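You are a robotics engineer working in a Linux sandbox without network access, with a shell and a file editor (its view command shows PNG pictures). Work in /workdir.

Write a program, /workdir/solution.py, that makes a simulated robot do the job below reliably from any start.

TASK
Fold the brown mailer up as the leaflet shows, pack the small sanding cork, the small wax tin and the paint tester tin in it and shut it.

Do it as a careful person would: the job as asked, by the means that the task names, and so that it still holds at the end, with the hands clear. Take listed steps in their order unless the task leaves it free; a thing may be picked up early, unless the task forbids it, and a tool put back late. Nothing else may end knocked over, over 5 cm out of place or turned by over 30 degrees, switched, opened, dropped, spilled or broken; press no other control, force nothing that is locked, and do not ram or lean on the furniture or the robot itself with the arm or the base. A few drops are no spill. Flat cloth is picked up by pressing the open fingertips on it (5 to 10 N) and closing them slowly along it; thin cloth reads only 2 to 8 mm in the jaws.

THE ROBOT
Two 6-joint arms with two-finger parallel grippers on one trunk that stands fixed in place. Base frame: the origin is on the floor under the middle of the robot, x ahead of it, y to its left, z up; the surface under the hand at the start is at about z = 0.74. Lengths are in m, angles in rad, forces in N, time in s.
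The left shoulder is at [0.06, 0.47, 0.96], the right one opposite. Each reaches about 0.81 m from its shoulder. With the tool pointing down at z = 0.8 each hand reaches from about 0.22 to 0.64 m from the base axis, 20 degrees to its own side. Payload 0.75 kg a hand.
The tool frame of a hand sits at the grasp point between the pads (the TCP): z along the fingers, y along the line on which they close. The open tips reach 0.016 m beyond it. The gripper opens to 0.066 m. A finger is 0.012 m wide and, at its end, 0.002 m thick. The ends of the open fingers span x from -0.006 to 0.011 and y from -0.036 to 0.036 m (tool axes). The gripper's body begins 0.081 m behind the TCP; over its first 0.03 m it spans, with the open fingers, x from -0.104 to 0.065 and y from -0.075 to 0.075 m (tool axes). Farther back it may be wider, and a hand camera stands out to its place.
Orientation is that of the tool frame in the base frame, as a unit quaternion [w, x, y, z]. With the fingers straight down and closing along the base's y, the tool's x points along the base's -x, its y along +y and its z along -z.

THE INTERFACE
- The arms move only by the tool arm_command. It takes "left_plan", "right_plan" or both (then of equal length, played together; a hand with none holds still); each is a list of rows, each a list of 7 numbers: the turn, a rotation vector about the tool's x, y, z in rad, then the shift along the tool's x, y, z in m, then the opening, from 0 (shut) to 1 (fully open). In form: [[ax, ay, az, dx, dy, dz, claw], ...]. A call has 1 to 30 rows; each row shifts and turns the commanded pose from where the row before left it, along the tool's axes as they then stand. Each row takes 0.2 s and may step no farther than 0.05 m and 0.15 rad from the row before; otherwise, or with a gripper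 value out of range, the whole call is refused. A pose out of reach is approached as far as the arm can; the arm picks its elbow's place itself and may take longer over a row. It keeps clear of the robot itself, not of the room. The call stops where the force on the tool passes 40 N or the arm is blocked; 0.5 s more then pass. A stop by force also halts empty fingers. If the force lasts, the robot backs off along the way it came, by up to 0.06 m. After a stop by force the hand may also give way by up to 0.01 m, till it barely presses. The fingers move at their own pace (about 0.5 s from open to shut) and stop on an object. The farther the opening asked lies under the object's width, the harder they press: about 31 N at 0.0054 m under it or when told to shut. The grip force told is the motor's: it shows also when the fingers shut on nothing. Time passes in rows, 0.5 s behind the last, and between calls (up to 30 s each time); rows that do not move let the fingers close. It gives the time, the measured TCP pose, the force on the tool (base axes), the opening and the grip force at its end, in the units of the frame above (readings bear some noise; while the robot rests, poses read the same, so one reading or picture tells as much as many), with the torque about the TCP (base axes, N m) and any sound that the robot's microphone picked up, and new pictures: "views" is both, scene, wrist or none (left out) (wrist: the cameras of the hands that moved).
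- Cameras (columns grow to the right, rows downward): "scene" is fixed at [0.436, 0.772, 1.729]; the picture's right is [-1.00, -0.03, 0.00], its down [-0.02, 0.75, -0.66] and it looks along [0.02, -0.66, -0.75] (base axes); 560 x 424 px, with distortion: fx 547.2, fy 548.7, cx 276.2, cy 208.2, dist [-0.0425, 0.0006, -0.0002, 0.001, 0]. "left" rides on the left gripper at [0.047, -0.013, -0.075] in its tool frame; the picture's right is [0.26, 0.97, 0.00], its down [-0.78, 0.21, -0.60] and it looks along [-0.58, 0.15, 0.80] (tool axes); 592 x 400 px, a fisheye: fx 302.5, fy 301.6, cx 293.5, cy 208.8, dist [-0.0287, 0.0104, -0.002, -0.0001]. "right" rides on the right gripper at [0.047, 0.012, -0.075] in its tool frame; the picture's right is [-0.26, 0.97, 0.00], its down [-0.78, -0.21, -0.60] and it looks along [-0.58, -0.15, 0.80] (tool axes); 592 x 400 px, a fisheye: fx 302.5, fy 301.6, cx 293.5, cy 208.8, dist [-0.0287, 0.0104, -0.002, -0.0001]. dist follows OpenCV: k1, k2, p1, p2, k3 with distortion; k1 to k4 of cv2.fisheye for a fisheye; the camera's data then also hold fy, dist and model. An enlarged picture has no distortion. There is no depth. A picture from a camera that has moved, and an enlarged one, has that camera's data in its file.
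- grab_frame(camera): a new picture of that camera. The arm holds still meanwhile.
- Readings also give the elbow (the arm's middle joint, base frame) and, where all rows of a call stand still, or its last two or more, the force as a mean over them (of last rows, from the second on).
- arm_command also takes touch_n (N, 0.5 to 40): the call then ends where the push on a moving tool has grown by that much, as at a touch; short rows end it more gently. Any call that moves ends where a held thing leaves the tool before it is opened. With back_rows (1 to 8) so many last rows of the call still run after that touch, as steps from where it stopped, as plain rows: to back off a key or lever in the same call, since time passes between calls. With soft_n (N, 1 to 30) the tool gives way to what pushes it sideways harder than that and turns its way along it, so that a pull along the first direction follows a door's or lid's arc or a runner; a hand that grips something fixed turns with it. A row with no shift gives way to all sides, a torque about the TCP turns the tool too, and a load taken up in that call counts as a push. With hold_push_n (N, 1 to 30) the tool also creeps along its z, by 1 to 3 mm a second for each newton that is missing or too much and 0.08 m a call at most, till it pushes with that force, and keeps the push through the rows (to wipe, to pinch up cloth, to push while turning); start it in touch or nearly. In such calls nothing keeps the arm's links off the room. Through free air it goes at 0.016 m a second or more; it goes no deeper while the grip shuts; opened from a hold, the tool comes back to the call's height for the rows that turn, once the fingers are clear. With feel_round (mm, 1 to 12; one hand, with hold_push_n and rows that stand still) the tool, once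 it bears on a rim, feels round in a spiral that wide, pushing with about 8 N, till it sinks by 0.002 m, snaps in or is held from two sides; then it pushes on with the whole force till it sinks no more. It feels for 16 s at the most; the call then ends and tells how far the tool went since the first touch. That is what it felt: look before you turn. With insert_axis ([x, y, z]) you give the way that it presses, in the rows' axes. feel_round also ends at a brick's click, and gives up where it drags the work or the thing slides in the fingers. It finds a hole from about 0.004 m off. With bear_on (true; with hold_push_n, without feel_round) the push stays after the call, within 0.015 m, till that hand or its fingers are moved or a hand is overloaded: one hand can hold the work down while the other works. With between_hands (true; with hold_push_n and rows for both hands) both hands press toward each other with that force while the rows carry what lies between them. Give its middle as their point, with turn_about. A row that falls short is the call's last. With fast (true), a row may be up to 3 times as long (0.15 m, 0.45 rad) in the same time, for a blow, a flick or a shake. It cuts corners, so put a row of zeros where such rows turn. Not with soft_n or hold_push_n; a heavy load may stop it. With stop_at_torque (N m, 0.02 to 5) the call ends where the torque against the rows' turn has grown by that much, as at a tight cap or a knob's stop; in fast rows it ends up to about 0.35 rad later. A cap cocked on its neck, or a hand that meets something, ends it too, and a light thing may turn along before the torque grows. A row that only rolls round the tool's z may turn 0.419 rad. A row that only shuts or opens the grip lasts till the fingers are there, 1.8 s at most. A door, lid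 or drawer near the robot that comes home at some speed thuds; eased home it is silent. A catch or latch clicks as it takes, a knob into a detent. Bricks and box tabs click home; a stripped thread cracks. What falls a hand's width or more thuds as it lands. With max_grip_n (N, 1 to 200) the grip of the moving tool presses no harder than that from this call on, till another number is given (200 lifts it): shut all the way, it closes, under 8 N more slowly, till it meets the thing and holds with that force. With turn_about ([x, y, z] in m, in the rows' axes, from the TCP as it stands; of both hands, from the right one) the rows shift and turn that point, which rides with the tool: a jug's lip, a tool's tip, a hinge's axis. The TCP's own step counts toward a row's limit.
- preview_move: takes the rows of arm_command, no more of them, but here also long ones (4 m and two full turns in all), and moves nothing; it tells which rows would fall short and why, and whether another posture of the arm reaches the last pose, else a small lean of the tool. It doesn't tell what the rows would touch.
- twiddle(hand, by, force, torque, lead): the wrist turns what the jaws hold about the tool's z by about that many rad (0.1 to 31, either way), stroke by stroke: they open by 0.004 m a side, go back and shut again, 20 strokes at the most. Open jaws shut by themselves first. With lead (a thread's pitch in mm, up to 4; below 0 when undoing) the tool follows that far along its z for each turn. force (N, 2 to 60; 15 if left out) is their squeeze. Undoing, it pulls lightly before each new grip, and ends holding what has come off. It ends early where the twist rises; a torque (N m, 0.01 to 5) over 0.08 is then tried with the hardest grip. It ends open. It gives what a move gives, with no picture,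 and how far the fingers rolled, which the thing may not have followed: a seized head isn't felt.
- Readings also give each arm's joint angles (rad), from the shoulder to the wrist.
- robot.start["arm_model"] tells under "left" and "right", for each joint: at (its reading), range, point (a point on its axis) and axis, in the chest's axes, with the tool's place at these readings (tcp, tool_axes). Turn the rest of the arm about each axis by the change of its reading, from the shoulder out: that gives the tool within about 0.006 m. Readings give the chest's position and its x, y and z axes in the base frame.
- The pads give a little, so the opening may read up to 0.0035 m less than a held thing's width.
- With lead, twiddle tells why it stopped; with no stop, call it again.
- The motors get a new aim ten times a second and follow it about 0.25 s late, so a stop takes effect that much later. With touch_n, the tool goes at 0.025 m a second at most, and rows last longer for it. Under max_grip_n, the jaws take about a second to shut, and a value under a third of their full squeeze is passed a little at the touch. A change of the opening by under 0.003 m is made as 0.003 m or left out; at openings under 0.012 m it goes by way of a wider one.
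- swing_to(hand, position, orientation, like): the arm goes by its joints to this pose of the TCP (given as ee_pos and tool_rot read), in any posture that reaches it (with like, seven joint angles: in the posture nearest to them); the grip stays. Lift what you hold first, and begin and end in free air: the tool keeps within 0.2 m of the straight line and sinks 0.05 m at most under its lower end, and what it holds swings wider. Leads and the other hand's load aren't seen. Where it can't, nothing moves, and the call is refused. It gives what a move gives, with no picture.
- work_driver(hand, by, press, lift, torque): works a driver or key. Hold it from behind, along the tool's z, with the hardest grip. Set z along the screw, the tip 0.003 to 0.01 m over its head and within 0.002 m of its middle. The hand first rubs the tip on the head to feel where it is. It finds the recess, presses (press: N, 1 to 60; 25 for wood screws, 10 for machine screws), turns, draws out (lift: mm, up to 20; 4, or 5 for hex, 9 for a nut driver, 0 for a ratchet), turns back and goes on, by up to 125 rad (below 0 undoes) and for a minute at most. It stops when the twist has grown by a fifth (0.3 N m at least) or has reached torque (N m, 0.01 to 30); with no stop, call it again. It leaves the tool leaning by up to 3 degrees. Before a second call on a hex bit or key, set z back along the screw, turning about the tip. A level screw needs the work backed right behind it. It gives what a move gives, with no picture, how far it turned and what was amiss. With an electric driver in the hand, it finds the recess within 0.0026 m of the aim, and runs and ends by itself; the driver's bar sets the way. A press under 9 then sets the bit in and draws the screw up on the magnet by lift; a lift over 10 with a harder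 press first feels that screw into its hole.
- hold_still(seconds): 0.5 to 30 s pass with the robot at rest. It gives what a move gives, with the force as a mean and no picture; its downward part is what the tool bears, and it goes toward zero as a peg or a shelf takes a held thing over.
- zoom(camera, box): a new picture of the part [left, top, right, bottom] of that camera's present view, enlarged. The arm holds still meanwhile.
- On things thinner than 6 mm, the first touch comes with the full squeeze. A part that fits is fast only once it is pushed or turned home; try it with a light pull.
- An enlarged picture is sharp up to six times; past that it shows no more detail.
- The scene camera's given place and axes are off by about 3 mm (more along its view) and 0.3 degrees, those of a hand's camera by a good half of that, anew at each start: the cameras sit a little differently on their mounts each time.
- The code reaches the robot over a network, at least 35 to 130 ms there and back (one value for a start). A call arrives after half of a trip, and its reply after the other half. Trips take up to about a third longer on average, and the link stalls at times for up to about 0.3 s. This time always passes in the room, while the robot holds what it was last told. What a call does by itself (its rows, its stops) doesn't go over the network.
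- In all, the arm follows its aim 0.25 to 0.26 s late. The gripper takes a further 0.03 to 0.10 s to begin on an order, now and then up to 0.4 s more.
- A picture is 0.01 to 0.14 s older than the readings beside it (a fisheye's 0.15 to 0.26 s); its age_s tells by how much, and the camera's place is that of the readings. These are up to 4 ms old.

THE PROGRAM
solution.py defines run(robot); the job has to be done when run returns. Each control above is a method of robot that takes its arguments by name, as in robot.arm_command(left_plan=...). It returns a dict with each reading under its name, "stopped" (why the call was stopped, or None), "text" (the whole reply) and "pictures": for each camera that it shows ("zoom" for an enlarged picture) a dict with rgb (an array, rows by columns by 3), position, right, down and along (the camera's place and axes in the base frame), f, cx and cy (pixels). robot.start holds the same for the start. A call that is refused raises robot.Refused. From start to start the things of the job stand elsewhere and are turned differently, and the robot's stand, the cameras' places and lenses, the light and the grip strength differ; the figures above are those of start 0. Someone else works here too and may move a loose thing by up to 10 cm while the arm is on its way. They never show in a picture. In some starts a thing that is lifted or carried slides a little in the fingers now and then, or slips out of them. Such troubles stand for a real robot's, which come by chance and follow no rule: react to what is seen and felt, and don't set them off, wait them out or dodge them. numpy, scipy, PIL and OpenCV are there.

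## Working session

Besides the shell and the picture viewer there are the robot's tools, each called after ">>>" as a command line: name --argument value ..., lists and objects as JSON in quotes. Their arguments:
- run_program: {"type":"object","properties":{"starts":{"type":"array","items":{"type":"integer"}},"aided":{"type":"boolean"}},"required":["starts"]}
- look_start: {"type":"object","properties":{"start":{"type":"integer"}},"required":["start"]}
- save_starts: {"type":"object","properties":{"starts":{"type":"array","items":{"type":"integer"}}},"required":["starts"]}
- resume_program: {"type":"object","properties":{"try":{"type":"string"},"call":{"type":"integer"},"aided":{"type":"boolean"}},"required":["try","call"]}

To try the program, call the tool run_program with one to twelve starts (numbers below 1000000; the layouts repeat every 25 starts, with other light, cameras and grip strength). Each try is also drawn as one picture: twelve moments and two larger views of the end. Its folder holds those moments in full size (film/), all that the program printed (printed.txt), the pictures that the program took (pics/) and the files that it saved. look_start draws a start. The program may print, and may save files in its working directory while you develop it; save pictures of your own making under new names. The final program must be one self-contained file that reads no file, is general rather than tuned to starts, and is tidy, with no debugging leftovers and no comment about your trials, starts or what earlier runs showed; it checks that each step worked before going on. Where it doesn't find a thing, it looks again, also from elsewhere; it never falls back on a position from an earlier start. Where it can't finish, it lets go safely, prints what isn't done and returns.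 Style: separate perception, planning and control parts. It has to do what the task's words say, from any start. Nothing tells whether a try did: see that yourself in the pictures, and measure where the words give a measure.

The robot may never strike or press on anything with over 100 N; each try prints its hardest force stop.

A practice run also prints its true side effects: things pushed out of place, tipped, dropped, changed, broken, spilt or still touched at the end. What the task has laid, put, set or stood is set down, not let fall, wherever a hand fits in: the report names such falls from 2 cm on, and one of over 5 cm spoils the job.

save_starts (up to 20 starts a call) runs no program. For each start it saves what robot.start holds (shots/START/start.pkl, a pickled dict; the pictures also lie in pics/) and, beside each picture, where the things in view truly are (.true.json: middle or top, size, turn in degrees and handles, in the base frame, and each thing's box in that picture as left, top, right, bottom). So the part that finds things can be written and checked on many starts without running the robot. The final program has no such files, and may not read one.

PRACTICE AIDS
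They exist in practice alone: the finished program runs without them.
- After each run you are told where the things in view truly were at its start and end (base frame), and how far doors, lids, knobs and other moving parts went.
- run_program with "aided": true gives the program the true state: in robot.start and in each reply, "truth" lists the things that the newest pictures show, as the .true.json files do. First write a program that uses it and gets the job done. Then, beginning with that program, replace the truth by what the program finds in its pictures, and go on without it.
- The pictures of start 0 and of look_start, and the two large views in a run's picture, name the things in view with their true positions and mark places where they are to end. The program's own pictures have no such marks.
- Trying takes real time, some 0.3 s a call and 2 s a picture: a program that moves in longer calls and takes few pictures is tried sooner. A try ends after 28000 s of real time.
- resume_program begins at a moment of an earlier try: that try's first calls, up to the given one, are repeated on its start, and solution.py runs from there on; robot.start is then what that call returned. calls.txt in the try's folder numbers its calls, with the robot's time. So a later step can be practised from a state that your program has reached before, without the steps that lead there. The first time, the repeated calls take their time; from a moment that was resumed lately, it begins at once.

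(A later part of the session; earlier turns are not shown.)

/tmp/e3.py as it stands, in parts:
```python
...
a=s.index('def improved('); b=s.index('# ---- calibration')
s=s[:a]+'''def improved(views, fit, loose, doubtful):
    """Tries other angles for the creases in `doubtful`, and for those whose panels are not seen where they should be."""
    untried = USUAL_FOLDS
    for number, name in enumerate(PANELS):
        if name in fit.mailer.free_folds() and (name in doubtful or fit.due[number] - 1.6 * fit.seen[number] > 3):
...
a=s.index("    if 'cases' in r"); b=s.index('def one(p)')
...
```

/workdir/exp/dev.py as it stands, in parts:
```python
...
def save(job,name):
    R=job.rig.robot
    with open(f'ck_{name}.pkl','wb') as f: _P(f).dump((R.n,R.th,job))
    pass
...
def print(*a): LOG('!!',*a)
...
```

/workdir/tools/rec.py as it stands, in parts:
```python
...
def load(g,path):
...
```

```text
truly, parts that move: brown mailer right front ear turns from 90 (shut) to 0 (open) degrees: -0 at the start, -17 to 169.4 on the way, 89.6 at the end; brown mailer front wall turns from 90 (shut) to 0 (open) degrees: -0 at the start, -0 to 140.3 on the way, 89.3 at the end; brown mailer right outer wall turns from 90 (shut) to 0 (open) degrees: -0 at the start, -0.7 to 90.5 on the way, 89.5 at the end; brown mailer right wall top turns from 90 (shut) to 0 (open) degrees: -0 at the start, -0 to 99.5 on the way, 87.6 at the end; brown mailer right inner wall turns from 90 (shut) to 0 (open) degrees: -0 at the start, -0 to 101.7 on the way, 91.7 at the end; brown mailer left front ear turns from 90 (shut) to 0 (open) degrees: -0 at the start, -12.2 to 168.4 on the way, 89.5 at the end; brown mailer right back ear turns from 90 (shut) to 0 (open) degrees: -0 at the start, -14.8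 to 169.6 on the way, 89.6 at the end; brown mailer back wall turns from 90 (shut) to 0 (open) degrees: -0.1 at the start, -0.1 to 140.9 on the way, 91.1 at the end
The mailer is folded, packed and shut.

start 227: the program ran to its end; ended at 1317 s after 743 calls; force stops 0; side effects: none; picture: runs/082_start227/film.png
truly, at the start (base frame, m): brown mailer middle [0.301, -0.124, 0.741], turned -65.0 degrees; small sanding cork middle [0.542, 0.229, 0.749], turned 46.0 degrees; brown mailer inside top [0.304, -0.122, 0.743], turned -65.0 degrees; small wax tin middle [0.304, 0.236, 0.75], turned -99.0 degrees; paint tester tin middle [0.487, 0.126, 0.753], turned 10.0 degrees; brown mailer front wall middle [0.226, -0.159, 0.741], turned to 0.0 degrees (shut 90.0, open 0.0); brown mailer left lid wing middle [0.409, 0.034, 0.741], turned to 0.0 degrees (shut 90.0, open 0.0); brown mailer left outer wall middle [0.251, -0.017, 0.741], turned to -0.0 degrees (shut 90.0, open 0.0); brown mailer left front ear middle [0.181, -0.06, 0.741], turned to -0.0 degrees (shut 90.0, open 0.0); brown mailer back wall middle [0.376, -0.089, 0.741], turned to -0.0 degrees (shut 90.0, open 0.0); brown mailer left wall top middle [0.238, 0.012, 0.741], turned to 0.0 degrees (shut 90.0, open 0.0); brown mailer left back ear middle [0.329, 0.009, 0.741], turned to 0.0 degrees (shut 90.0, open 0.0); brown mailer left inner wall middle [0.224, 0.041, 0.741], turned to 0.0 degrees (shut 90.0, open 0.0); brown mailer right outer wall middle [0.35, -0.231, 0.741], turned to -0.0 degrees (shut 90.0, open 0.0); brown mailer right front ear middle [0.272, -0.257, 0.741], turned to -0.0 degrees (shut 90.0, open 0.0); brown mailer right back ear middle [0.42, -0.188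, 0.741], turned to 0.0 degrees (shut 90.0, open 0.0)
truly, at the end (base frame, m): brown mailer middle [0.421, 0.03, 0.741], turned -94.0 degrees; brown mailer left wall top middle [0.428, 0.115, 0.8], turned to 85.8 degrees (shut 90.0, open 0.0); brown mailer left outer wall middle [0.428, 0.119, 0.771], turned to 89.5 degrees (shut 90.0, open 0.0); brown mailer left lid wing middle [0.428, 0.105, 0.776], turned to 94.3 degrees (shut 90.0, open 0.0); brown mailer left inner wall middle [0.428, 0.111, 0.772], turned to 93.5 degrees (shut 90.0, open 0.0); brown mailer right wall top middle [0.415, -0.055, 0.8], turned to 86.6 degrees (shut 90.0, open 0.0); brown mailer right outer wall middle [0.415, -0.058, 0.771], turned to 89.5 degrees (shut 90.0, open 0.0); brown mailer lid middle [0.422, 0.03, 0.797], turned to 91.5 degrees (shut 90.0, open 0.0); brown mailer right inner wall middle [0.415, -0.051, 0.771], turned to 92.7 degrees (shut 90.0, open 0.0); brown mailer right lid wing middle [0.417, -0.045, 0.776], turned to 94.2 degrees (shut 90.0, open 0.0); brown mailer front wall middle [0.367, 0.034, 0.77], turned to 89.4 degrees (shut 90.0, open 0.0); brown mailer tuck flap middle [0.37, 0.034, 0.769], turned to 88.1 degrees (shut 90.0, open 0.0); brown mailer back wall middle [0.475, 0.026, 0.771], turned to 91.0 degrees (shut 90.0, open 0.0); gilt ornament middle [0.505, 0.505, 0.746], turned 0.0 degrees; white china knob middle [0.472, 0.589, 0.752], turned -90.0 degrees; leaflet middle [0.784, 0.023, 0.873], turned -84.0 degrees
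truly, parts that move: brown mailer front wall turns from 90 (shut) to 0 (open) degrees: 0 at the start, 0 to 141 on the way, 89.4 at the end; brown mailer left lid wing turns from 90 (shut) to 0 (open) degrees: 0 at the start, -1 to 170.3 on the way, 94.3 at the end; brown mailer left outer wall turns from 90 (shut) to 0 (open) degrees: -0 at the start, -0.2 to 90.6 on the way, 89.5 at the end; brown mailer left front ear turns from 90 (shut) to 0 (open) degrees: -0 at the start, -13.9 to 169.3 on the way, 89.5 at the end; brown mailer back wall turns from 90 (shut) to 0 (open) degrees: -0 at the start, -0 to 141 on the way, 91 at the end; brown mailer left wall top turns from 90 (shut) to 0 (open) degrees: 0 at the start, 0 to 97.9 on the way, 85.8 at the end; brown mailer left back ear turns from 90 (shut) to 0 (open) degrees: 0 at the start, -1.5 to 170 on the way, 89.5 at the end; brown mailer left inner wall turns from 90 (shut) to 0 (open) degrees: 0 at the start, 0 to 99.9 on the way, 93.5 at the end
The mailer is folded, packed and shut.

start 228: the program ran to its end; ended at 1210 s after 720 calls; force stops 0; side effects: none; picture: runs/082_start228/film.png
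truly, at the start (base frame, m): brown mailer middle [0.398, -0.101, 0.741], turned -116.0 degrees; small sanding cork middle [0.458, 0.174, 0.749], turned -173.0 degrees; brown mailer inside top [0.401, -0.103, 0.743], turned -116.0 degrees; small wax tin middle [0.284, 0.09, 0.75], turned -121.0 degrees; paint tester tin middle [0.576, 0.023, 0.753], turned -50.0 degrees; brown mailer front wall middle [0.323, -0.065, 0.741], turned to 0.0 degrees (shut 90.0, open 0.0); brown mailer right front ear middle [0.277, -0.164, 0.741], turned to -0.0 degrees (shut 90.0, open 0.0); brown mailer right outer wall middle [0.347, -0.207, 0.741], turned to -0.0 degrees (shut 90.0, open 0.0); brown mailer left inner wall middle [0.476, 0.062, 0.741], turned to 0.0 degrees (shut 90.0, open 0.0); brown mailer right wall top middle [0.333, -0.236, 0.741], turned to 0.0 degrees (shut 90.0, open 0.0); brown mailer right inner wall middle [0.319, -0.265, 0.741], turned to 0.0 degrees (shut 90.0, open 0.0); brown mailer back wall middle [0.473, -0.137, 0.741], turned to -0.0 degrees (shut 90.0, open 0.0); brown mailer right back ear middle [0.424, -0.234, 0.741], turned to 0.0 degrees (shut 90.0, open 0.0); brown mailer left wall top middle [0.463, 0.034, 0.741], turned to 0.0 degrees (shut 90.0, open 0.0); brown mailer left front ear middle [0.371, 0.032, 0.741], turned to -0.0 degrees (shut 90.0, open 0.0); brown mailer left outer wall middle [0.449, 0.005, 0.741], turned to -0.0 degrees (shut 90.0, open 0.0)
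truly, at the end (base frame, m): brown mailer left wall top middle [0.428, 0.118, 0.8], turned to 87.4 degrees (shut 90.0, open 0.0); brown mailer left front ear middle [0.397, 0.119, 0.769], turned to 89.5 degrees (shut 90.0, open 0.0); brown mailer left outer wall middle [0.428, 0.122, 0.771], turned to 89.5 degrees (shut 90.0, open 0.0); brown mailer left lid wing middle [0.428, 0.108, 0.776], turned to 94.3 degrees (shut 90.0, open 0.0); brown mailer left inner wall middle [0.428, 0.114, 0.771], turned to 91.9 degrees (shut 90.0, open 0.0); brown mailer right wall top middle [0.421, -0.052, 0.8], turned to 84.5 degrees (shut 90.0, open 0.0); brown mailer lid middle [0.425, 0.033, 0.797], turned to 91.4 degrees (shut 90.0, open 0.0); brown mailer right outer wall middle [0.421, -0.055, 0.771], turned to 89.6 degrees (shut 90.0, open 0.0); brown mailer right inner wall middle [0.421, -0.048, 0.772], turned to 94.8 degrees (shut 90.0, open 0.0); brown mailer right lid wing middle [0.422, -0.043, 0.776], turned to 92.1 degrees (shut 90.0, open 0.0); brown mailer front wall middle [0.37, 0.035, 0.77], turned to 89.4 degrees (shut 90.0, open 0.0); brown mailer tuck flap middle [0.373, 0.035, 0.769], turned to 88.1 degrees (shut 90.0, open 0.0); brown mailer back wall middle [0.478, 0.031, 0.771], turned to 91.0 degrees (shut 90.0, open 0.0); gilt ornament middle [0.555, 0.455, 0.746], turned 0.0 degrees; white china knob middle [0.522, 0.539, 0.752], turned -90.0 degrees; leaflet middle [0.789, -0.136, 0.873], turned -75.0 degrees
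truly, parts that move: brown mailer front wall turns from 90 (shut) to 0 (open) degrees: 0 at the start, 0 to 140.3 on the way, 89.4 at the end; brown mailer right front ear turns from 90 (shut) to 0 (open) degrees: -0 at the start, -17.2 to 169 on the way, 89.8 at the end; brown mailer right outer wall turns from 90 (shut) to 0 (open) degrees: -0 at the start, -0.3 to 90.5 on the way, 89.6 at the end; brown mailer left inner wall turns from 90 (shut) to 0 (open) degrees: 0 at the start, 0 to 108.8 on the way, 91.9 at the end; brown mailer right wall top turns from 90 (shut) to 0 (open) degrees: 0 at the start, 0 to 99.1 on the way, 84.5 at the end; brown mailer right inner wall turns from 90 (shut) to 0 (open) degrees: 0 at the start, 0 to 108.8 on the way, 94.8 at the end; brown mailer back wall turns from 90 (shut) to 0 (open) degrees: -0 at the start, -0 to 140.4 on the way, 91 at the end; brown mailer right back ear turns from 90 (shut) to 0 (open) degrees: 0 at the start, -15.2 to 168.8 on the way, 89.7 at the end
The mailer is folded, packed and shut.

start 229: the program ran to its end; ended at 1281 s after 735 calls; force stops 0; side effects: none; picture: runs/082_start229/film.png
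truly, at the start (base frame, m): brown mailer middle [0.493, -0.242, 0.741], turned -123.0 degrees; small sanding cork middle [0.36, -0.024, 0.749], turned 121.0 degrees; brown mailer inside top [0.496, -0.244, 0.743], turned -123.0 degrees; small wax tin middle [0.326, 0.1, 0.75], turned 162.0 degrees; paint tester tin middle [0.533, 0.013, 0.753], turned -138.0 degrees; brown mailer right front ear middle [0.365, -0.289, 0.741], turned to -0.0 degrees (shut 90.0, open 0.0); brown mailer right outer wall middle [0.429, -0.341, 0.741], turned to -0.0 degrees (shut 90.0, open 0.0); brown mailer front wall middle [0.423, -0.197, 0.741], turned to 0.0 degrees (shut 90.0, open 0.0); brown mailer right wall top middle [0.412, -0.368, 0.741], turned to 0.0 degrees (shut 90.0, open 0.0); brown mailer right inner wall middle [0.395, -0.395, 0.741], turned to 0.0 degrees (shut 90.0, open 0.0); brown mailer right back ear middle [0.503, -0.377, 0.741], turned to 0.0 degrees (shut 90.0, open 0.0); brown mailer back wall middle [0.563, -0.287, 0.741], turned to -0.0 degrees (shut 90.0, open 0.0); brown mailer left front ear middle [0.483, -0.106, 0.741], turned to -0.0 degrees (shut 90.0, open 0.0); brown mailer left outer wall middle [0.556, -0.143, 0.741], turned to -0.0 degrees (shut 90.0, open 0.0); brown mailer right lid wing middle [0.579, -0.414, 0.741], turned to 0.0 degrees (shut 90.0, open 0.0); brown mailer left back ear middle [0.62, -0.195, 0.741], turned to 0.0 degrees (shut 90.0, open 0.0)
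truly, at the end (base frame, m): brown mailer middle [0.428, 0.028, 0.741], turned -94.0 degrees; brown mailer left wall top middle [0.434, 0.113, 0.8], turned to 86.3 degrees (shut 90.0, open 0.0); brown mailer left outer wall middle [0.434, 0.116, 0.771], turned to 89.5 degrees (shut 90.0, open 0.0); brown mailer left lid wing middle [0.434, 0.103, 0.776], turned to 93.8 degrees (shut 90.0, open 0.0); brown mailer left inner wall middle [0.434, 0.109, 0.771], turned to 92.9 degrees (shut 90.0, open 0.0); brown mailer right wall top middle [0.421, -0.057, 0.8], turned to 86.0 degrees (shut 90.0, open 0.0); brown mailer right outer wall middle [0.421, -0.06, 0.771], turned to 89.5 degrees (shut 90.0, open 0.0); brown mailer right inner wall middle [0.422, -0.053, 0.771], turned to 93.2 degrees (shut 90.0, open 0.0); brown mailer right lid wing middle [0.423, -0.048, 0.776], turned to 93.3 degrees (shut 90.0, open 0.0); brown mailer lid middle [0.428, 0.028, 0.797], turned to 91.4 degrees (shut 90.0, open 0.0); brown mailer front wall middle [0.374, 0.032, 0.77], turned to 89.4 degrees (shut 90.0, open 0.0); brown mailer tuck flap middle [0.377, 0.032, 0.769], turned to 88.1 degrees (shut 90.0, open 0.0); brown mailer back wall middle [0.481, 0.024, 0.771], turned to 91.0 degrees (shut 90.0, open 0.0); gilt ornament middle [0.605, 0.355, 0.746], turned 0.0 degrees; white china knob middle [0.572, 0.439, 0.752], turned -90.0 degrees; white china knob middle [0.63, 0.439, 0.752], turned -90.0 degrees
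truly, parts that move: brown mailer right front ear turns from 90 (shut) to 0 (open) degrees: -0 at the start, -17.3 to 168 on the way, 89.7 at the end; brown mailer right outer wall turns from 90 (shut) to 0 (open) degrees: -0 at the start, -1.3 to 90.5 on the way, 89.5 at the end; brown mailer front wall turns from 90 (shut) to 0 (open) degrees: 0 at the start, 0 to 140.5 on the way, 89.4 at the end; brown mailer right wall top turns from 90 (shut) to 0 (open) degrees: 0 at the start, 0 to 99.3 on the way, 86 at the end; brown mailer right inner wall turns from 90 (shut) to 0 (open) degrees: 0 at the start, 0 to 100.9 on the way, 93.2 at the end; brown mailer right back ear turns from 90 (shut) to 0 (open) degrees: 0 at the start, -16 to 168 on the way, 89.6 at the end; brown mailer back wall turns from 90 (shut) to 0 (open) degrees: -0 at the start, -0 to 141.1 on the way, 91 at the end; brown mailer left front ear turns from 90 (shut) to 0 (open) degrees: -0 at the start, -12.7 to 169.6 on the way, 89.5 at the end
The mailer is folded, packed and shut.

start 230: the program ran to its end; ended at 1263 s after 714 calls; force stops 0; side effects: none; picture: runs/082_start230/film.png
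truly, at the start (base frame, m): brown mailer middle [0.327, -0.082, 0.741], turned -101.0 degrees; small sanding cork middle [0.454, 0.026, 0.752], turned -174.0 degrees; brown mailer inside top [0.331, -0.083, 0.743], turned -101.0 degrees; small wax tin middle [0.504, 0.224, 0.75], turned 89.0 degrees; paint tester tin middle [0.364, 0.197, 0.753], turned 173.0 degrees; brown mailer back wall middle [0.409, -0.097, 0.741], turned to -0.0 degrees (shut 90.0, open 0.0); brown mailer front wall middle [0.246, -0.067, 0.741], turned to 0.0 degrees (shut 90.0, open 0.0); brown mailer right outer wall middle [0.306, -0.198, 0.741], turned to -0.0 degrees (shut 90.0, open 0.0); brown mailer right back ear middle [0.388, -0.204, 0.741], turned to 0.0 degrees (shut 90.0, open 0.0); brown mailer left outer wall middle [0.349, 0.033, 0.741], turned to -0.0 degrees (shut 90.0, open 0.0); brown mailer left back ear middle [0.427, 0.01, 0.741], turned to -0.0 degrees (shut 90.0, open 0.0); brown mailer right front ear middle [0.227, -0.174, 0.741], turned to -0.0 degrees (shut 90.0, open 0.0); brown mailer right wall top middle [0.3, -0.229, 0.741], turned to 0.0 degrees (shut 90.0, open 0.0); brown mailer lid middle [0.489, -0.112, 0.741], turned to -0.0 degrees (shut 90.0, open 0.0); brown mailer left front ear middle [0.267, 0.04, 0.741], turned to -0.0 degrees (shut 90.0, open 0.0); brown mailer left wall top middle [0.355, 0.065, 0.741], turned to -0.0 degrees (shut 90.0, open 0.0)
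truly, at the end (base frame, m): brown mailer left wall top middle [0.425, 0.115, 0.8], turned to 85.7 degrees (shut 90.0, open 0.0); brown mailer left outer wall middle [0.426, 0.118, 0.771], turned to 89.5 degrees (shut 90.0, open 0.0); brown mailer left lid wing middle [0.426, 0.105, 0.776], turned to 93.1 degrees (shut 90.0, open 0.0); brown mailer left inner wall middle [0.425, 0.111, 0.772], turned to 93.5 degrees (shut 90.0, open 0.0); brown mailer right wall top middle [0.414, -0.055, 0.8], turned to 85.0 degrees (shut 90.0, open 0.0); brown mailer right outer wall middle [0.413, -0.059, 0.771], turned to 89.5 degrees (shut 90.0, open 0.0); brown mailer lid middle [0.42, 0.03, 0.797], turned to 91.4 degrees (shut 90.0, open 0.0); brown mailer right inner wall middle [0.414, -0.051, 0.772], turned to 94.3 degrees (shut 90.0, open 0.0); brown mailer right lid wing middle [0.415, -0.046, 0.776], turned to 93.9 degrees (shut 90.0, open 0.0); brown mailer front wall middle [0.365, 0.034, 0.77], turned to 89.3 degrees (shut 90.0, open 0.0); brown mailer tuck flap middle [0.368, 0.033, 0.769], turned to 88.1 degrees (shut 90.0, open 0.0); brown mailer back wall middle [0.473, 0.026, 0.771], turned to 91.0 degrees (shut 90.0, open 0.0); gilt ornament middle [0.555, 0.405, 0.746], turned 0.0 degrees; white china knob middle [0.522, 0.489, 0.752], turned -90.0 degrees; white china knob middle [0.58, 0.489, 0.752], turned -90.0 degrees; short divider middle [0.645, 0.515, 0.781], turned -90.0 degrees
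truly, parts that move: brown mailer back wall turns from 90 (shut) to 0 (open) degrees: -0 at the start, -0 to 140 on the way, 91 at the end; brown mailer front wall turns from 90 (shut) to 0 (open) degrees: 0 at the start, 0 to 140.1 on the way, 89.3 at the end; brown mailer right outer wall turns from 90 (shut) to 0 (open) degrees: -0 at the start, -0.5 to 90.5 on the way, 89.5 at the end; brown mailer right back ear turns from 90 (shut) to 0 (open) degrees: 0 at the start, -15.3 to 168.6 on the way, 89.5 at the end; brown mailer left outer wall turns from 90 (shut) to 0 (open) degrees: -0 at the start, -0.3 to 90.6 on the way, 89.5 at the end; brown mailer left back ear turns from 90 (shut) to 0 (open) degrees: -0 at the start, -1.8 to 168.2 on the way, 89.5 at the end; brown mailer right front ear turns from 90 (shut) to 0 (open) degrees: -0 at the start, -17 to 172 on the way, 89.5 at the end; brown mailer right wall top turns from 90 (shut) to 0 (open) degrees: 0 at the start, 0 to 99.5 on the way, 85 at the end
The mailer is folded, packed and shut.

start 231: the program ran to its end; ended at 1249 s after 731 calls; force stops 0; side effects: none; picture: runs/082_start231/film.png
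truly, at the start (base frame, m): brown mailer middle [0.355, -0.141, 0.742], turned -100.0 degrees; small sanding cork middle [0.571, 0.206, 0.749], turned 54.0 degrees; brown mailer inside top [0.359, -0.141, 0.743], turned -100.0 degrees; small wax tin middle [0.295, 0.119, 0.75], turned 48.0 degrees; paint tester tin middle [0.406, 0.202, 0.753], turned 51.0 degrees; brown mailer back wall middle [0.437, -0.156, 0.742], turned to -0.0 degrees (shut 90.0, open 0.0); brown mailer right back ear middle [0.416, -0.262, 0.742], turned to -0.0 degrees (shut 90.0, open 0.0); brown mailer right outer wall middle [0.334, -0.256, 0.742], turned to -0.0 degrees (shut 90.0, open 0.0); brown mailer front wall middle [0.274, -0.126, 0.742], turned to -0.0 degrees (shut 90.0, open 0.0); brown mailer left back ear middle [0.455, -0.049, 0.742], turned to -0.0 degrees (shut 90.0, open 0.0); brown mailer lid middle [0.517, -0.17, 0.742], turned to 0.0 degrees (shut 90.0, open 0.0); brown mailer left outer wall middle [0.376, -0.025, 0.742], turned to -0.0 degrees (shut 90.0, open 0.0); brown mailer right wall top middle [0.328, -0.288, 0.742], turned to -0.0 degrees (shut 90.0, open 0.0); brown mailer right front ear middle [0.255, -0.233, 0.742], turned to -0.0 degrees (shut 90.0, open 0.0); brown mailer right lid wing middle [0.5, -0.267, 0.742], turned to -0.0 degrees (shut 90.0, open 0.0); brown mailer left wall top middle [0.382, 0.007, 0.742], turned to -0.0 degrees (shut 90.0, open 0.0)
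truly, at the end (base frame, m): brown mailer middle [0.423, 0.034, 0.741], turned -94.0 degrees; brown mailer left wall top middle [0.429, 0.119, 0.8], turned to 82.3 degrees (shut 90.0, open 0.0); brown mailer left outer wall middle [0.429, 0.123, 0.771], turned to 89.6 degrees (shut 90.0, open 0.0); brown mailer left lid wing middle [0.429, 0.11, 0.776], turned to 93.0 degrees (shut 90.0, open 0.0); brown mailer left inner wall middle [0.429, 0.115, 0.772], turned to 96.9 degrees (shut 90.0, open 0.0); brown mailer right wall top middle [0.418, -0.051, 0.8], turned to 82.2 degrees (shut 90.0, open 0.0); brown mailer right outer wall middle [0.417, -0.054, 0.771], turned to 89.6 degrees (shut 90.0, open 0.0); brown mailer lid middle [0.424, 0.034, 0.797], turned to 91.5 degrees (shut 90.0, open 0.0); brown mailer right inner wall middle [0.418, -0.047, 0.772], turned to 97.1 degrees (shut 90.0, open 0.0); brown mailer front wall middle [0.369, 0.038, 0.77], turned to 89.4 degrees (shut 90.0, open 0.0); brown mailer tuck flap middle [0.372, 0.038, 0.769], turned to 88.1 degrees (shut 90.0, open 0.0); brown mailer back wall middle [0.477, 0.031, 0.771], turned to 91.0 degrees (shut 90.0, open 0.0); gilt ornament middle [0.555, 0.455, 0.746], turned 0.0 degrees; leaflet middle [0.749, -0.155, 0.873], turned -101.0 degrees; white china knob middle [0.522, 0.539, 0.752], turned -90.0 degrees; white china knob middle [0.58, 0.539, 0.752], turned -90.0 degrees
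truly, parts that move: brown mailer back wall turns from 90 (shut) to 0 (open) degrees: -0 at the start, -0 to 141.3 on the way, 91 at the end; brown mailer right back ear turns from 90 (shut) to 0 (open) degrees: -0 at the start, -17.2 to 170.6 on the way, 89.5 at the end; brown mailer right outer wall turns from 90 (shut) to 0 (open) degrees: -0 at the start, -0.6 to 90.5 on the way, 89.6 at the end; brown mailer front wall turns from 90 (shut) to 0 (open) degrees: -0 at the start, -0 to 139.9 on the way, 89.4 at the end; brown mailer left back ear turns from 90 (shut) to 0 (open) degrees: -0 at the start, -1.3 to 169.6 on the way, 89.5 at the end; brown mailer lid turns from 90 (shut) to 0 (open) degrees: 0 at the start, -4.3 to 91.5 on the way, 91.5 at the end; brown mailer left outer wall turns from 90 (shut) to 0 (open) degrees: -0 at the start, -0.2 to 90.6 on the way, 89.6 at the end; brown mailer right wall top turns from 90 (shut) to 0 (open) degrees: -0 at the start, -0 to 99.2 on the way, 82.2 at the end
The mailer is folded, packed and shut.

start 232: the program ran to its end; ended at 1215 s after 715 calls; force stops 0; side effects: none; picture: runs/082_start232/film.png
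truly, at the start (base frame, m): brown mailer middle [0.406, -0.163, 0.741], turned -101.0 degrees; small sanding cork middle [0.456, 0.106, 0.749], turned -135.0 degrees; brown mailer inside top [0.409, -0.164, 0.743], turned -101.0 degrees; small wax tin middle [0.328, 0.172, 0.75], turned 156.0 degrees; paint tester tin middle [0.34, 0.067, 0.753], turned 9.0 degrees; brown mailer right outer wall middle [0.383, -0.279, 0.741], turned to -0.0 degrees (shut 90.0, open 0.0); brown mailer left inner wall middle [0.44, 0.015, 0.741], turned to 0.0 degrees (shut 90.0, open 0.0); brown mailer right front ear middle [0.305, -0.254, 0.741], turned to -0.0 degrees (shut 90.0, open 0.0); brown mailer front wall middle [0.324, -0.148, 0.741], turned to 0.0 degrees (shut 90.0, open 0.0); brown mailer right wall top middle [0.377, -0.31, 0.741], turned to 0.0 degrees (shut 90.0, open 0.0); brown mailer left front ear middle [0.346, -0.041, 0.741], turned to -0.0 degrees (shut 90.0, open 0.0); brown mailer left wall top middle [0.434, -0.016, 0.741], turned to 0.0 degrees (shut 90.0, open 0.0); brown mailer right back ear middle [0.465, -0.286, 0.741], turned to 0.0 degrees (shut 90.0, open 0.0); brown mailer right inner wall middle [0.371, -0.342, 0.741], turned to 0.0 degrees (shut 90.0, open 0.0); brown mailer back wall middle [0.487, -0.179, 0.741], turned to -0.0 degrees (shut 90.0, open 0.0); brown mailer left outer wall middle [0.428, -0.048, 0.741], turned to -0.0 degrees (shut 90.0, open 0.0)
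truly, at the end (base frame, m): brown mailer middle [0.43, 0.032, 0.741], turned -93.0 degrees; brown mailer left wall top middle [0.435, 0.117, 0.8], turned to 84.8 degrees (shut 90.0, open 0.0); brown mailer left outer wall middle [0.435, 0.12, 0.771], turned to 89.5 degrees (shut 90.0, open 0.0); brown mailer left lid wing middle [0.435, 0.107, 0.776], turned to 93.8 degrees (shut 90.0, open 0.0); brown mailer left inner wall middle [0.435, 0.113, 0.772], turned to 94.4 degrees (shut 90.0, open 0.0); brown mailer right wall top middle [0.426, -0.053, 0.8], turned to 87.5 degrees (shut 90.0, open 0.0); brown mailer right outer wall middle [0.425, -0.057, 0.771], turned to 89.5 degrees (shut 90.0, open 0.0); brown mailer lid middle [0.431, 0.032, 0.797], turned to 91.4 degrees (shut 90.0, open 0.0); brown mailer right inner wall middle [0.426, -0.05, 0.771], turned to 91.8 degrees (shut 90.0, open 0.0); brown mailer right lid wing middle [0.427, -0.044, 0.776], turned to 92.4 degrees (shut 90.0, open 0.0); brown mailer front wall middle [0.376, 0.035, 0.77], turned to 89.4 degrees (shut 90.0, open 0.0); brown mailer tuck flap middle [0.379, 0.034, 0.769], turned to 88.1 degrees (shut 90.0, open 0.0); brown mailer back wall middle [0.484, 0.029, 0.771], turned to 91.0 degrees (shut 90.0, open 0.0); gilt ornament middle [0.51, 0.404, 0.746], turned 0.0 degrees; white china knob middle [0.472, 0.489, 0.752], turned -90.0 degrees; white china knob middle [0.53, 0.489, 0.752], turned -90.0 degrees
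truly, parts that move: brown mailer right outer wall turns from 90 (shut) to 0 (open) degrees: -0 at the start, -0.6 to 90.5 on the way, 89.5 at the end; brown mailer left inner wall turns from 90 (shut) to 0 (open) degrees: 0 at the start, -0.1 to 100.4 on the way, 94.4 at the end; brown mailer right front ear turns from 90 (shut) to 0 (open) degrees: -0 at the start, -18 to 168.1 on the way, 89.5 at the end; brown mailer front wall turns from 90 (shut) to 0 (open) degrees: 0 at the start, 0 to 140.8 on the way, 89.4 at the end; brown mailer right wall top turns from 90 (shut) to 0 (open) degrees: 0 at the start, 0 to 99 on the way, 87.5 at the end; brown mailer left front ear turns from 90 (shut) to 0 (open) degrees: -0 at the start, -13.5 to 168.6 on the way, 89.5 at the end; brown mailer left wall top turns from 90 (shut) to 0 (open) degrees: 0 at the start, 0 to 94.7 on the way, 84.8 at the end; brown mailer right back ear turns from 90 (shut) to 0 (open) degrees: 0 at the start, -17.2 to 170.2 on the way, 89.5 at the end
The mailer is folded, packed and shut.

start 233: the program ran to its end; ended at 1217 s after 704 calls; force stops 0; side effects: none; picture: runs/082_start233/film.png
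truly, at the start (base frame, m): brown mailer middle [0.234, -0.098, 0.741], turned -89.0 degrees; small sanding cork middle [0.332, 0.101, 0.749], turned 11.0 degrees; brown mailer inside top [0.238, -0.098, 0.743], turned -89.0 degrees; small wax tin middle [0.422, 0.166, 0.75], turned -149.0 degrees; paint tester tin middle [0.444, 0.245, 0.753], turned 75.0 degrees; brown mailer back wall middle [0.317, -0.097, 0.741], turned to -0.0 degrees (shut 90.0, open 0.0); brown mailer left back ear middle [0.314, 0.012, 0.741], turned to 0.0 degrees (shut 90.0, open 0.0); brown mailer left outer wall middle [0.232, 0.019, 0.741], turned to -0.0 degrees (shut 90.0, open 0.0); brown mailer lid middle [0.398, -0.096, 0.741], turned to -0.0 degrees (shut 90.0, open 0.0); brown mailer left wall top middle [0.231, 0.052, 0.741], turned to 0.0 degrees (shut 90.0, open 0.0); brown mailer left lid wing middle [0.397, 0.003, 0.741], turned to 0.0 degrees (shut 90.0, open 0.0); brown mailer front wall middle [0.151, -0.099, 0.741], turned to -0.0 degrees (shut 90.0, open 0.0); brown mailer right back ear middle [0.317, -0.206, 0.741], turned to 0.0 degrees (shut 90.0, open 0.0); brown mailer left front ear middle [0.15, 0.009, 0.741], turned to -0.0 degrees (shut 90.0, open 0.0); brown mailer left inner wall middle [0.231, 0.083, 0.741], turned to 0.0 degrees (shut 90.0, open 0.0); brown mailer right outer wall middle [0.236, -0.216, 0.741], turned to -0.0 degrees (shut 90.0, open 0.0)
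truly, at the end (base frame, m): brown mailer middle [0.43, 0.028, 0.741], turned -94.0 degrees; brown mailer left wall top middle [0.435, 0.113, 0.8], turned to 87.8 degrees (shut 90.0, open 0.0); brown mailer left outer wall middle [0.435, 0.116, 0.771], turned to 89.5 degrees (shut 90.0, open 0.0); brown mailer left lid wing middle [0.435, 0.103, 0.776], turned to 93.3 degrees (shut 90.0, open 0.0); brown mailer left inner wall middle [0.435, 0.109, 0.771], turned to 91.4 degrees (shut 90.0, open 0.0); brown mailer right wall top middle [0.424, -0.057, 0.8], turned to 89.4 degrees (shut 90.0, open 0.0); brown mailer right outer wall middle [0.424, -0.061, 0.771], turned to 89.5 degrees (shut 90.0, open 0.0); brown mailer right inner wall middle [0.425, -0.054, 0.771], turned to 89.9 degrees (shut 90.0, open 0.0); brown mailer right lid wing middle [0.426, -0.048, 0.776], turned to 94.6 degrees (shut 90.0, open 0.0); brown mailer lid middle [0.43, 0.028, 0.797], turned to 91.5 degrees (shut 90.0, open 0.0); brown mailer front wall middle [0.375, 0.031, 0.77], turned to 89.4 degrees (shut 90.0, open 0.0); brown mailer tuck flap middle [0.378, 0.031, 0.769], turned to 88.1 degrees (shut 90.0, open 0.0); brown mailer back wall middle [0.483, 0.024, 0.771], turned to 91.0 degrees (shut 90.0, open 0.0); gilt ornament middle [0.505, 0.455, 0.746], turned 0.0 degrees; leaflet middle [0.736, -0.174, 0.873], turned -85.0 degrees; white china knob middle [0.472, 0.539, 0.752], turned -90.0 degrees
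truly, parts that move: brown mailer back wall turns from 90 (shut) to 0 (open) degrees: -0 at the start, -0 to 141.5 on the way, 91 at the end; brown mailer left back ear turns from 90 (shut) to 0 (open) degrees: 0 at the start, -1.6 to 172 on the way, 89.5 at the end; brown mailer left outer wall turns from 90 (shut) to 0 (open) degrees: -0 at the start, -1.1 to 90.7 on the way, 89.5 at the end; brown mailer lid turns from 90 (shut) to 0 (open) degrees: -0 at the start, -3.4 to 91.5 on the way, 91.5 at the end; brown mailer left wall top turns from 90 (shut) to 0 (open) degrees: 0 at the start, 0 to 96 on the way, 87.8 at the end; brown mailer left lid wing turns from 90 (shut) to 0 (open) degrees: 0 at the start, -1.5 to 168.9 on the way, 93.3 at the end; brown mailer front wall turns from 90 (shut) to 0 (open) degrees: -0 at the start, -0 to 140.7 on the way, 89.4 at the end; brown mailer right back ear turns from 90 (shut) to 0 (open) degrees: 0 at the start, -16.5 to 168.3 on the way, 89.6 at the end
The mailer is folded, packed and shut.

start 234: the program ran to its end; ended at 1304 s after 745 calls; force stops 0; side effects: none; picture: runs/082_start234/film.png
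truly, at the start (base frame, m): brown mailer middle [0.33, -0.315, 0.742], turned -67.0 degrees; small sanding cork middle [0.294, 0.206, 0.749], turned 86.0 degrees; brown mailer inside top [0.333, -0.314, 0.743], turned -67.0 degrees; small wax tin middle [0.316, 0.032, 0.75], turned 12.0 degrees; paint tester tin middle [0.497, -0.028, 0.753], turned -148.0 degrees; brown mailer back wall middle [0.406, -0.283, 0.742], turned to -0.0 degrees (shut 90.0, open 0.0); brown mailer right back ear middle [0.447, -0.383, 0.742], turned to -0.0 degrees (shut 90.0, open 0.0); brown mailer right outer wall middle [0.376, -0.424, 0.742], turned to -0.0 degrees (shut 90.0, open 0.0); brown mailer lid middle [0.481, -0.251, 0.742], turned to 0.0 degrees (shut 90.0, open 0.0); brown mailer right wall top middle [0.389, -0.453, 0.742], turned to -0.0 degrees (shut 90.0, open 0.0); brown mailer right lid wing middle [0.52, -0.341, 0.742], turned to -0.0 degrees (shut 90.0, open 0.0); brown mailer front wall middle [0.254, -0.348, 0.742], turned to -0.0 degrees (shut 90.0, open 0.0); brown mailer left back ear middle [0.362, -0.184, 0.742], turned to -0.0 degrees (shut 90.0, open 0.0); brown mailer right front ear middle [0.297, -0.447, 0.742], turned to -0.0 degrees (shut 90.0, open 0.0); brown mailer left outer wall middle [0.284, -0.207, 0.742], turned to -0.0 degrees (shut 90.0, open 0.0); brown mailer right inner wall middle [0.401, -0.483, 0.742], turned to -0.0 degrees (shut 90.0, open 0.0)
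truly, at the end (base frame, m): brown mailer middle [0.425, 0.04, 0.741], turned -94.0 degrees; brown mailer left wall top middle [0.43, 0.125, 0.8], turned to 88.4 degrees (shut 90.0, open 0.0); brown mailer left outer wall middle [0.431, 0.128, 0.771], turned to 89.5 degrees (shut 90.0, open 0.0); brown mailer left lid wing middle [0.431, 0.115, 0.776], turned to 94.7 degrees (shut 90.0, open 0.0); brown mailer left inner wall middle [0.43, 0.121, 0.771], turned to 90.9 degrees (shut 90.0, open 0.0); brown mailer right wall top middle [0.42, -0.045, 0.8], turned to 81.8 degrees (shut 90.0, open 0.0); brown mailer right outer wall middle [0.42, -0.049, 0.771], turned to 89.6 degrees (shut 90.0, open 0.0); brown mailer lid middle [0.426, 0.04, 0.797], turned to 91.5 degrees (shut 90.0, open 0.0); brown mailer right inner wall middle [0.42, -0.042, 0.772], turned to 97.4 degrees (shut 90.0, open 0.0); brown mailer right lid wing middle [0.421, -0.036, 0.776], turned to 92.4 degrees (shut 90.0, open 0.0); brown mailer front wall middle [0.371, 0.043, 0.77], turned to 89.4 degrees (shut 90.0, open 0.0); brown mailer tuck flap middle [0.374, 0.043, 0.769], turned to 88.1 degrees (shut 90.0, open 0.0); brown mailer back wall middle [0.479, 0.036, 0.771], turned to 91.0 degrees (shut 90.0, open 0.0); gilt ornament middle [0.505, 0.355, 0.746], turned 0.0 degrees; white china knob middle [0.472, 0.439, 0.752], turned -90.0 degrees; white china knob middle [0.53, 0.439, 0.752], turned -90.0 degrees
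truly, parts that move: brown mailer back wall turns from 90 (shut) to 0 (open) degrees: -0 at the start, -0 to 141.1 on the way, 91 at the end; brown mailer right back ear turns from 90 (shut) to 0 (open) degrees: -0 at the start, -15.2 to 171.1 on the way, 89.5 at the end; brown mailer right outer wall turns from 90 (shut) to 0 (open) degrees: -0 at the start, -0.2 to 90.5 on the way, 89.6 at the end; brown mailer lid turns from 90 (shut) to 0 (open) degrees: 0 at the start, -2 to 91.5 on the way, 91.5 at the end; brown mailer right wall top turns from 90 (shut) to 0 (open) degrees: -0 at the start, -0.1 to 99.4 on the way, 81.8 at the end; brown mailer right lid wing turns from 90 (shut) to 0 (open) degrees: -0 at the start, -0 to 169.8 on the way, 92.4 at the end; brown mailer front wall turns from 90 (shut) to 0 (open) degrees: -0 at the start, -0 to 140 on the way, 89.4 at the end; brown mailer left back ear turns from 90 (shut) to 0 (open) degrees: -0 at the start, -1.1 to 167.5 on the way, 89.5 at the end
The mailer is folded, packed and shut.

start 235: the program ran to its end; ended at 1218 s after 722 calls; force stops 0; side effects: none; picture: runs/082_start235/film.png
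truly, at the start (base frame, m): brown mailer middle [0.355, -0.033, 0.741], turned -123.0 degrees; small sanding cork middle [0.558, 0.206, 0.749], turned -113.0 degrees; brown mailer inside top [0.358, -0.035, 0.743], turned -123.0 degrees; small wax tin middle [0.305, 0.241, 0.75], turned -161.0 degrees; paint tester tin middle [0.427, 0.221, 0.753], turned -166.0 degrees; brown mailer right outer wall middle [0.292, -0.132, 0.741], turned to -0.0 degrees (shut 90.0, open 0.0); brown mailer back wall middle [0.425, -0.078, 0.741], turned to -0.0 degrees (shut 90.0, open 0.0); brown mailer right back ear middle [0.365, -0.169, 0.741], turned to 0.0 degrees (shut 90.0, open 0.0); brown mailer front wall middle [0.285, 0.011, 0.741], turned to 0.0 degrees (shut 90.0, open 0.0); brown mailer right wall top middle [0.274, -0.159, 0.741], turned to 0.0 degrees (shut 90.0, open 0.0); brown mailer right front ear middle [0.228, -0.081, 0.741], turned to -0.0 degrees (shut 90.0, open 0.0); brown mailer left front ear middle [0.345, 0.102, 0.741], turned to -0.0 degrees (shut 90.0, open 0.0); brown mailer right inner wall middle [0.257, -0.186, 0.741], turned to 0.0 degrees (shut 90.0, open 0.0); brown mailer left inner wall middle [0.453, 0.12, 0.741], turned to 0.0 degrees (shut 90.0, open 0.0); brown mailer left outer wall middle [0.419, 0.066, 0.741], turned to -0.0 degrees (shut 90.0, open 0.0); brown mailer lid middle [0.494, -0.122, 0.741], turned to -0.0 degrees (shut 90.0, open 0.0)
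truly, at the end (base frame, m): brown mailer middle [0.427, 0.033, 0.741], turned -92.0 degrees; brown mailer left wall top middle [0.429, 0.118, 0.8], turned to 80.8 degrees (shut 90.0, open 0.0); brown mailer left outer wall middle [0.429, 0.122, 0.771], turned to 89.6 degrees (shut 90.0, open 0.0); brown mailer left lid wing middle [0.429, 0.11, 0.776], turned to 91.4 degrees (shut 90.0, open 0.0); brown mailer left inner wall middle [0.429, 0.115, 0.772], turned to 98.4 degrees (shut 90.0, open 0.0); brown mailer right wall top middle [0.424, -0.052, 0.8], turned to 87.2 degrees (shut 90.0, open 0.0); brown mailer lid middle [0.427, 0.033, 0.797], turned to 91.5 degrees (shut 90.0, open 0.0); brown mailer right outer wall middle [0.424, -0.055, 0.771], turned to 89.5 degrees (shut 90.0, open 0.0); brown mailer right inner wall middle [0.424, -0.048, 0.771], turned to 92.1 degrees (shut 90.0, open 0.0); brown mailer right lid wing middle [0.425, -0.043, 0.776], turned to 92.2 degrees (shut 90.0, open 0.0); brown mailer front wall middle [0.372, 0.035, 0.77], turned to 89.4 degrees (shut 90.0, open 0.0); brown mailer tuck flap middle [0.375, 0.035, 0.769], turned to 88.1 degrees (shut 90.0, open 0.0); brown mailer back wall middle [0.48, 0.032, 0.771], turned to 91.0 degrees (shut 90.0, open 0.0); gilt ornament middle [0.555, 0.455, 0.746], turned 0.0 degrees; white china knob middle [0.522, 0.539, 0.752], turned -90.0 degrees; leaflet middle [0.776, -0.106, 0.873], turned -98.0 degrees
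truly, parts that move: brown mailer right outer wall turns from 90 (shut) to 0 (open) degrees: -0 at the start, -0.2 to 90.5 on the way, 89.5 at the end; brown mailer back wall turns from 90 (shut) to 0 (open) degrees: -0 at the start, -0 to 140.2 on the way, 91 at the end; brown mailer right back ear turns from 90 (shut) to 0 (open) degrees: 0 at the start, -16.9 to 169.9 on the way, 89.9 at the end; brown mailer front wall turns from 90 (shut) to 0 (open) degrees: 0 at the start, 0 to 140 on the way, 89.4 at the end; brown mailer right wall top turns from 90 (shut) to 0 (open) degrees: 0 at the start, -0.1 to 99 on the way, 87.2 at the end; brown mailer right front ear turns from 90 (shut) to 0 (open) degrees: -0 at the start, -16.8 to 172 on the way, 89.8 at the end; brown mailer left front ear turns from 90 (shut) to 0 (open) degrees: -0 at the start, -11.5 to 172 on the way, 89.5 at the end; brown mailer right inner wall turns from 90 (shut) to 0 (open) degrees: 0 at the start, 0 to 108.6 on the way, 92.1 at the end
The mailer is folded, packed and shut.
```

```bash
cd /workdir; cat tools/inside.py; python3 tools/inside.py 082
```

```text
# per try: the packed box (hands' look after the right wing) and the last picture
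import sys,glob
from PIL import Image,ImageDraw
ds=sorted(glob.glob(f'/workdir/runs/{sys.argv[1]}*')); W,H=230,230
M=Image.new('RGB',(W*8,H*((len(ds)+3)//4)))
for i,d in enumerate(ds):
    n=lambda f:int(f.split('/')[-1].split('_')[0])
    L=sorted(glob.glob(d+'/pics/*_left.png'),key=n); Rn={n(f) for f in glob.glob(d+'/pics/*_right.png')}
    both=[f for f in L if n(f)+1 in Rn]
    for k,f in enumerate(both[-2:]):
        im=Image.open(f).convert('RGB').crop((195,50,195+W,50+H)); ImageDraw.Draw(im).text((3,3),d.split('start')[-1]+' '+str(n(f)),fill=(255,0,0)); M.paste(im,((2*(i%4)+k)*W,i//4*H))
M.save('/workdir/view/a.png')
```

View /workdir/view/a.png

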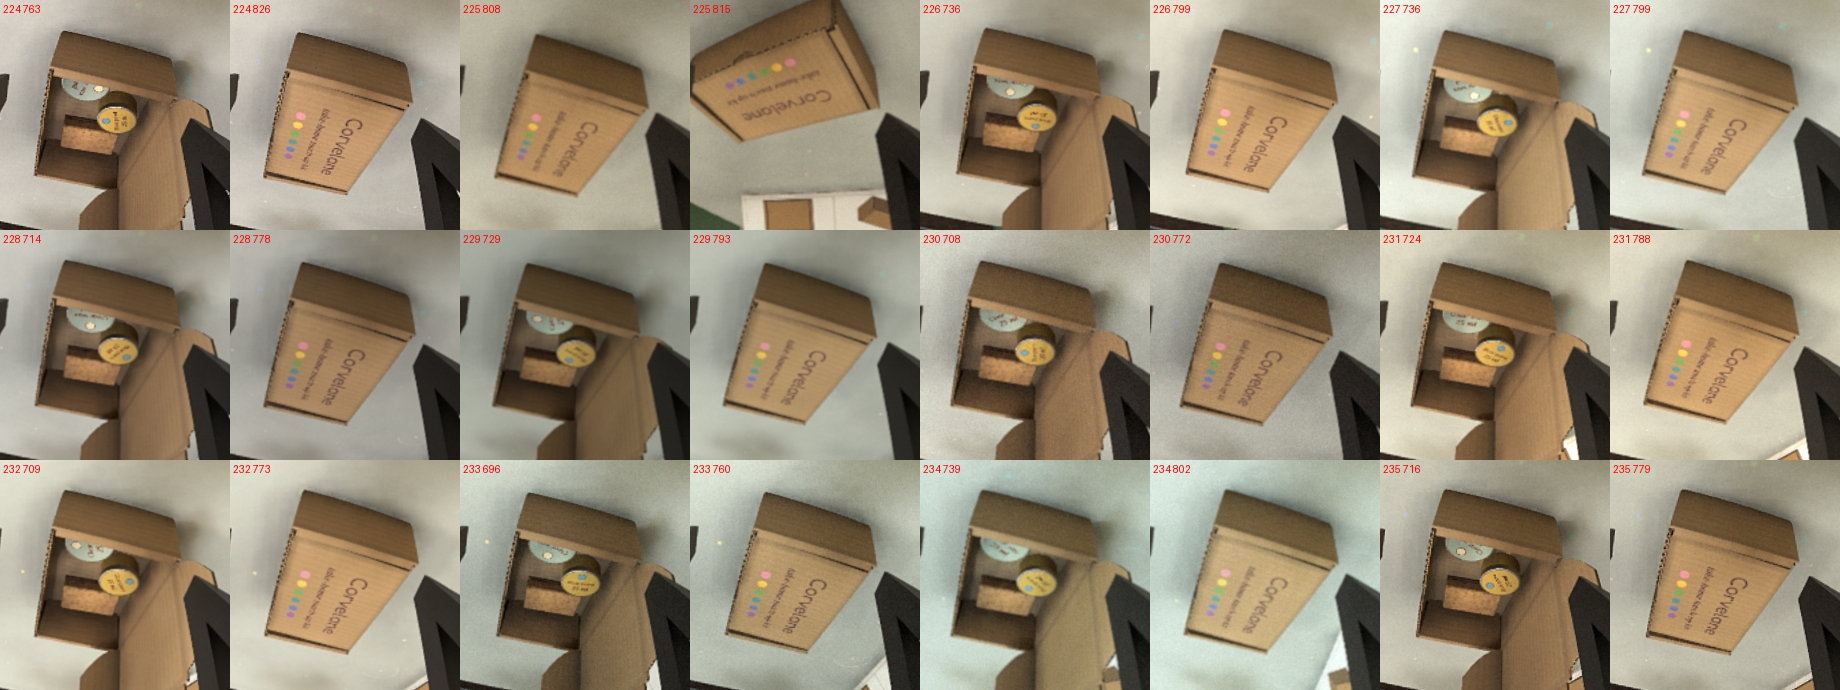

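```bash
cd /workdir; python3 - <<'E'
import json,glob
for c in ('left','scene'):
    for t in json.load(open(f'shots/7/pics/000_{c}.true.json'))['things']:
        if 'ornament' in t['name']: print(t)
from PIL import Image,ImageDraw
n=lambda f:int(f.split('/')[-1].split('_')[0])
d='runs/082_start225'
L=sorted(glob.glob(d+'/pics/*_left.png'),key=n); Rn={n(f) for f in glob.glob(d+'/pics/*_right.png')}
fs=[[f for f in L if n(f)+1 in Rn][-3]]
L=sorted(glob.glob('runs/082_start232/pics/*_left.png'),key=n)
print([n(f) for f in L])
fs+=[f for f in L if 85<n(f)<125][:5]+[f for f in L if 590<n(f)<680][:10]
M=Image.new('RGB',(444*4,300*4))
for i,f in enumerate(fs[:16]):
    im=Image.open(f).convert('RGB').resize((444,300)); ImageDraw.Draw(im).text((3,3),f[14:],fill=(255,0,0)); M.paste(im,(i%4*444,i//4*300))
M.save('view/a.png')
E
cat runs/082_*/printed.txt | sort | uniq -c
```

```text
[0, 5, 9, 16, 20, 23, 27, 54, 59, 63, 67, 71, 74, 86, 90, 94, 97, 109, 113, 116, 120, 131, 154, 178, 182, 189, 193, 198, 202, 205, 230, 271, 288, 328, 343, 407, 415, 428, 441, 452, 464, 471, 479, 491, 503, 510, 518, 538, 589, 595, 601, 605, 617, 621, 627, 630, 642, 646, 652, 655, 666, 670, 709, 718, 730, 741, 755, 773]
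     12 The mailer is folded, packed and shut.
```

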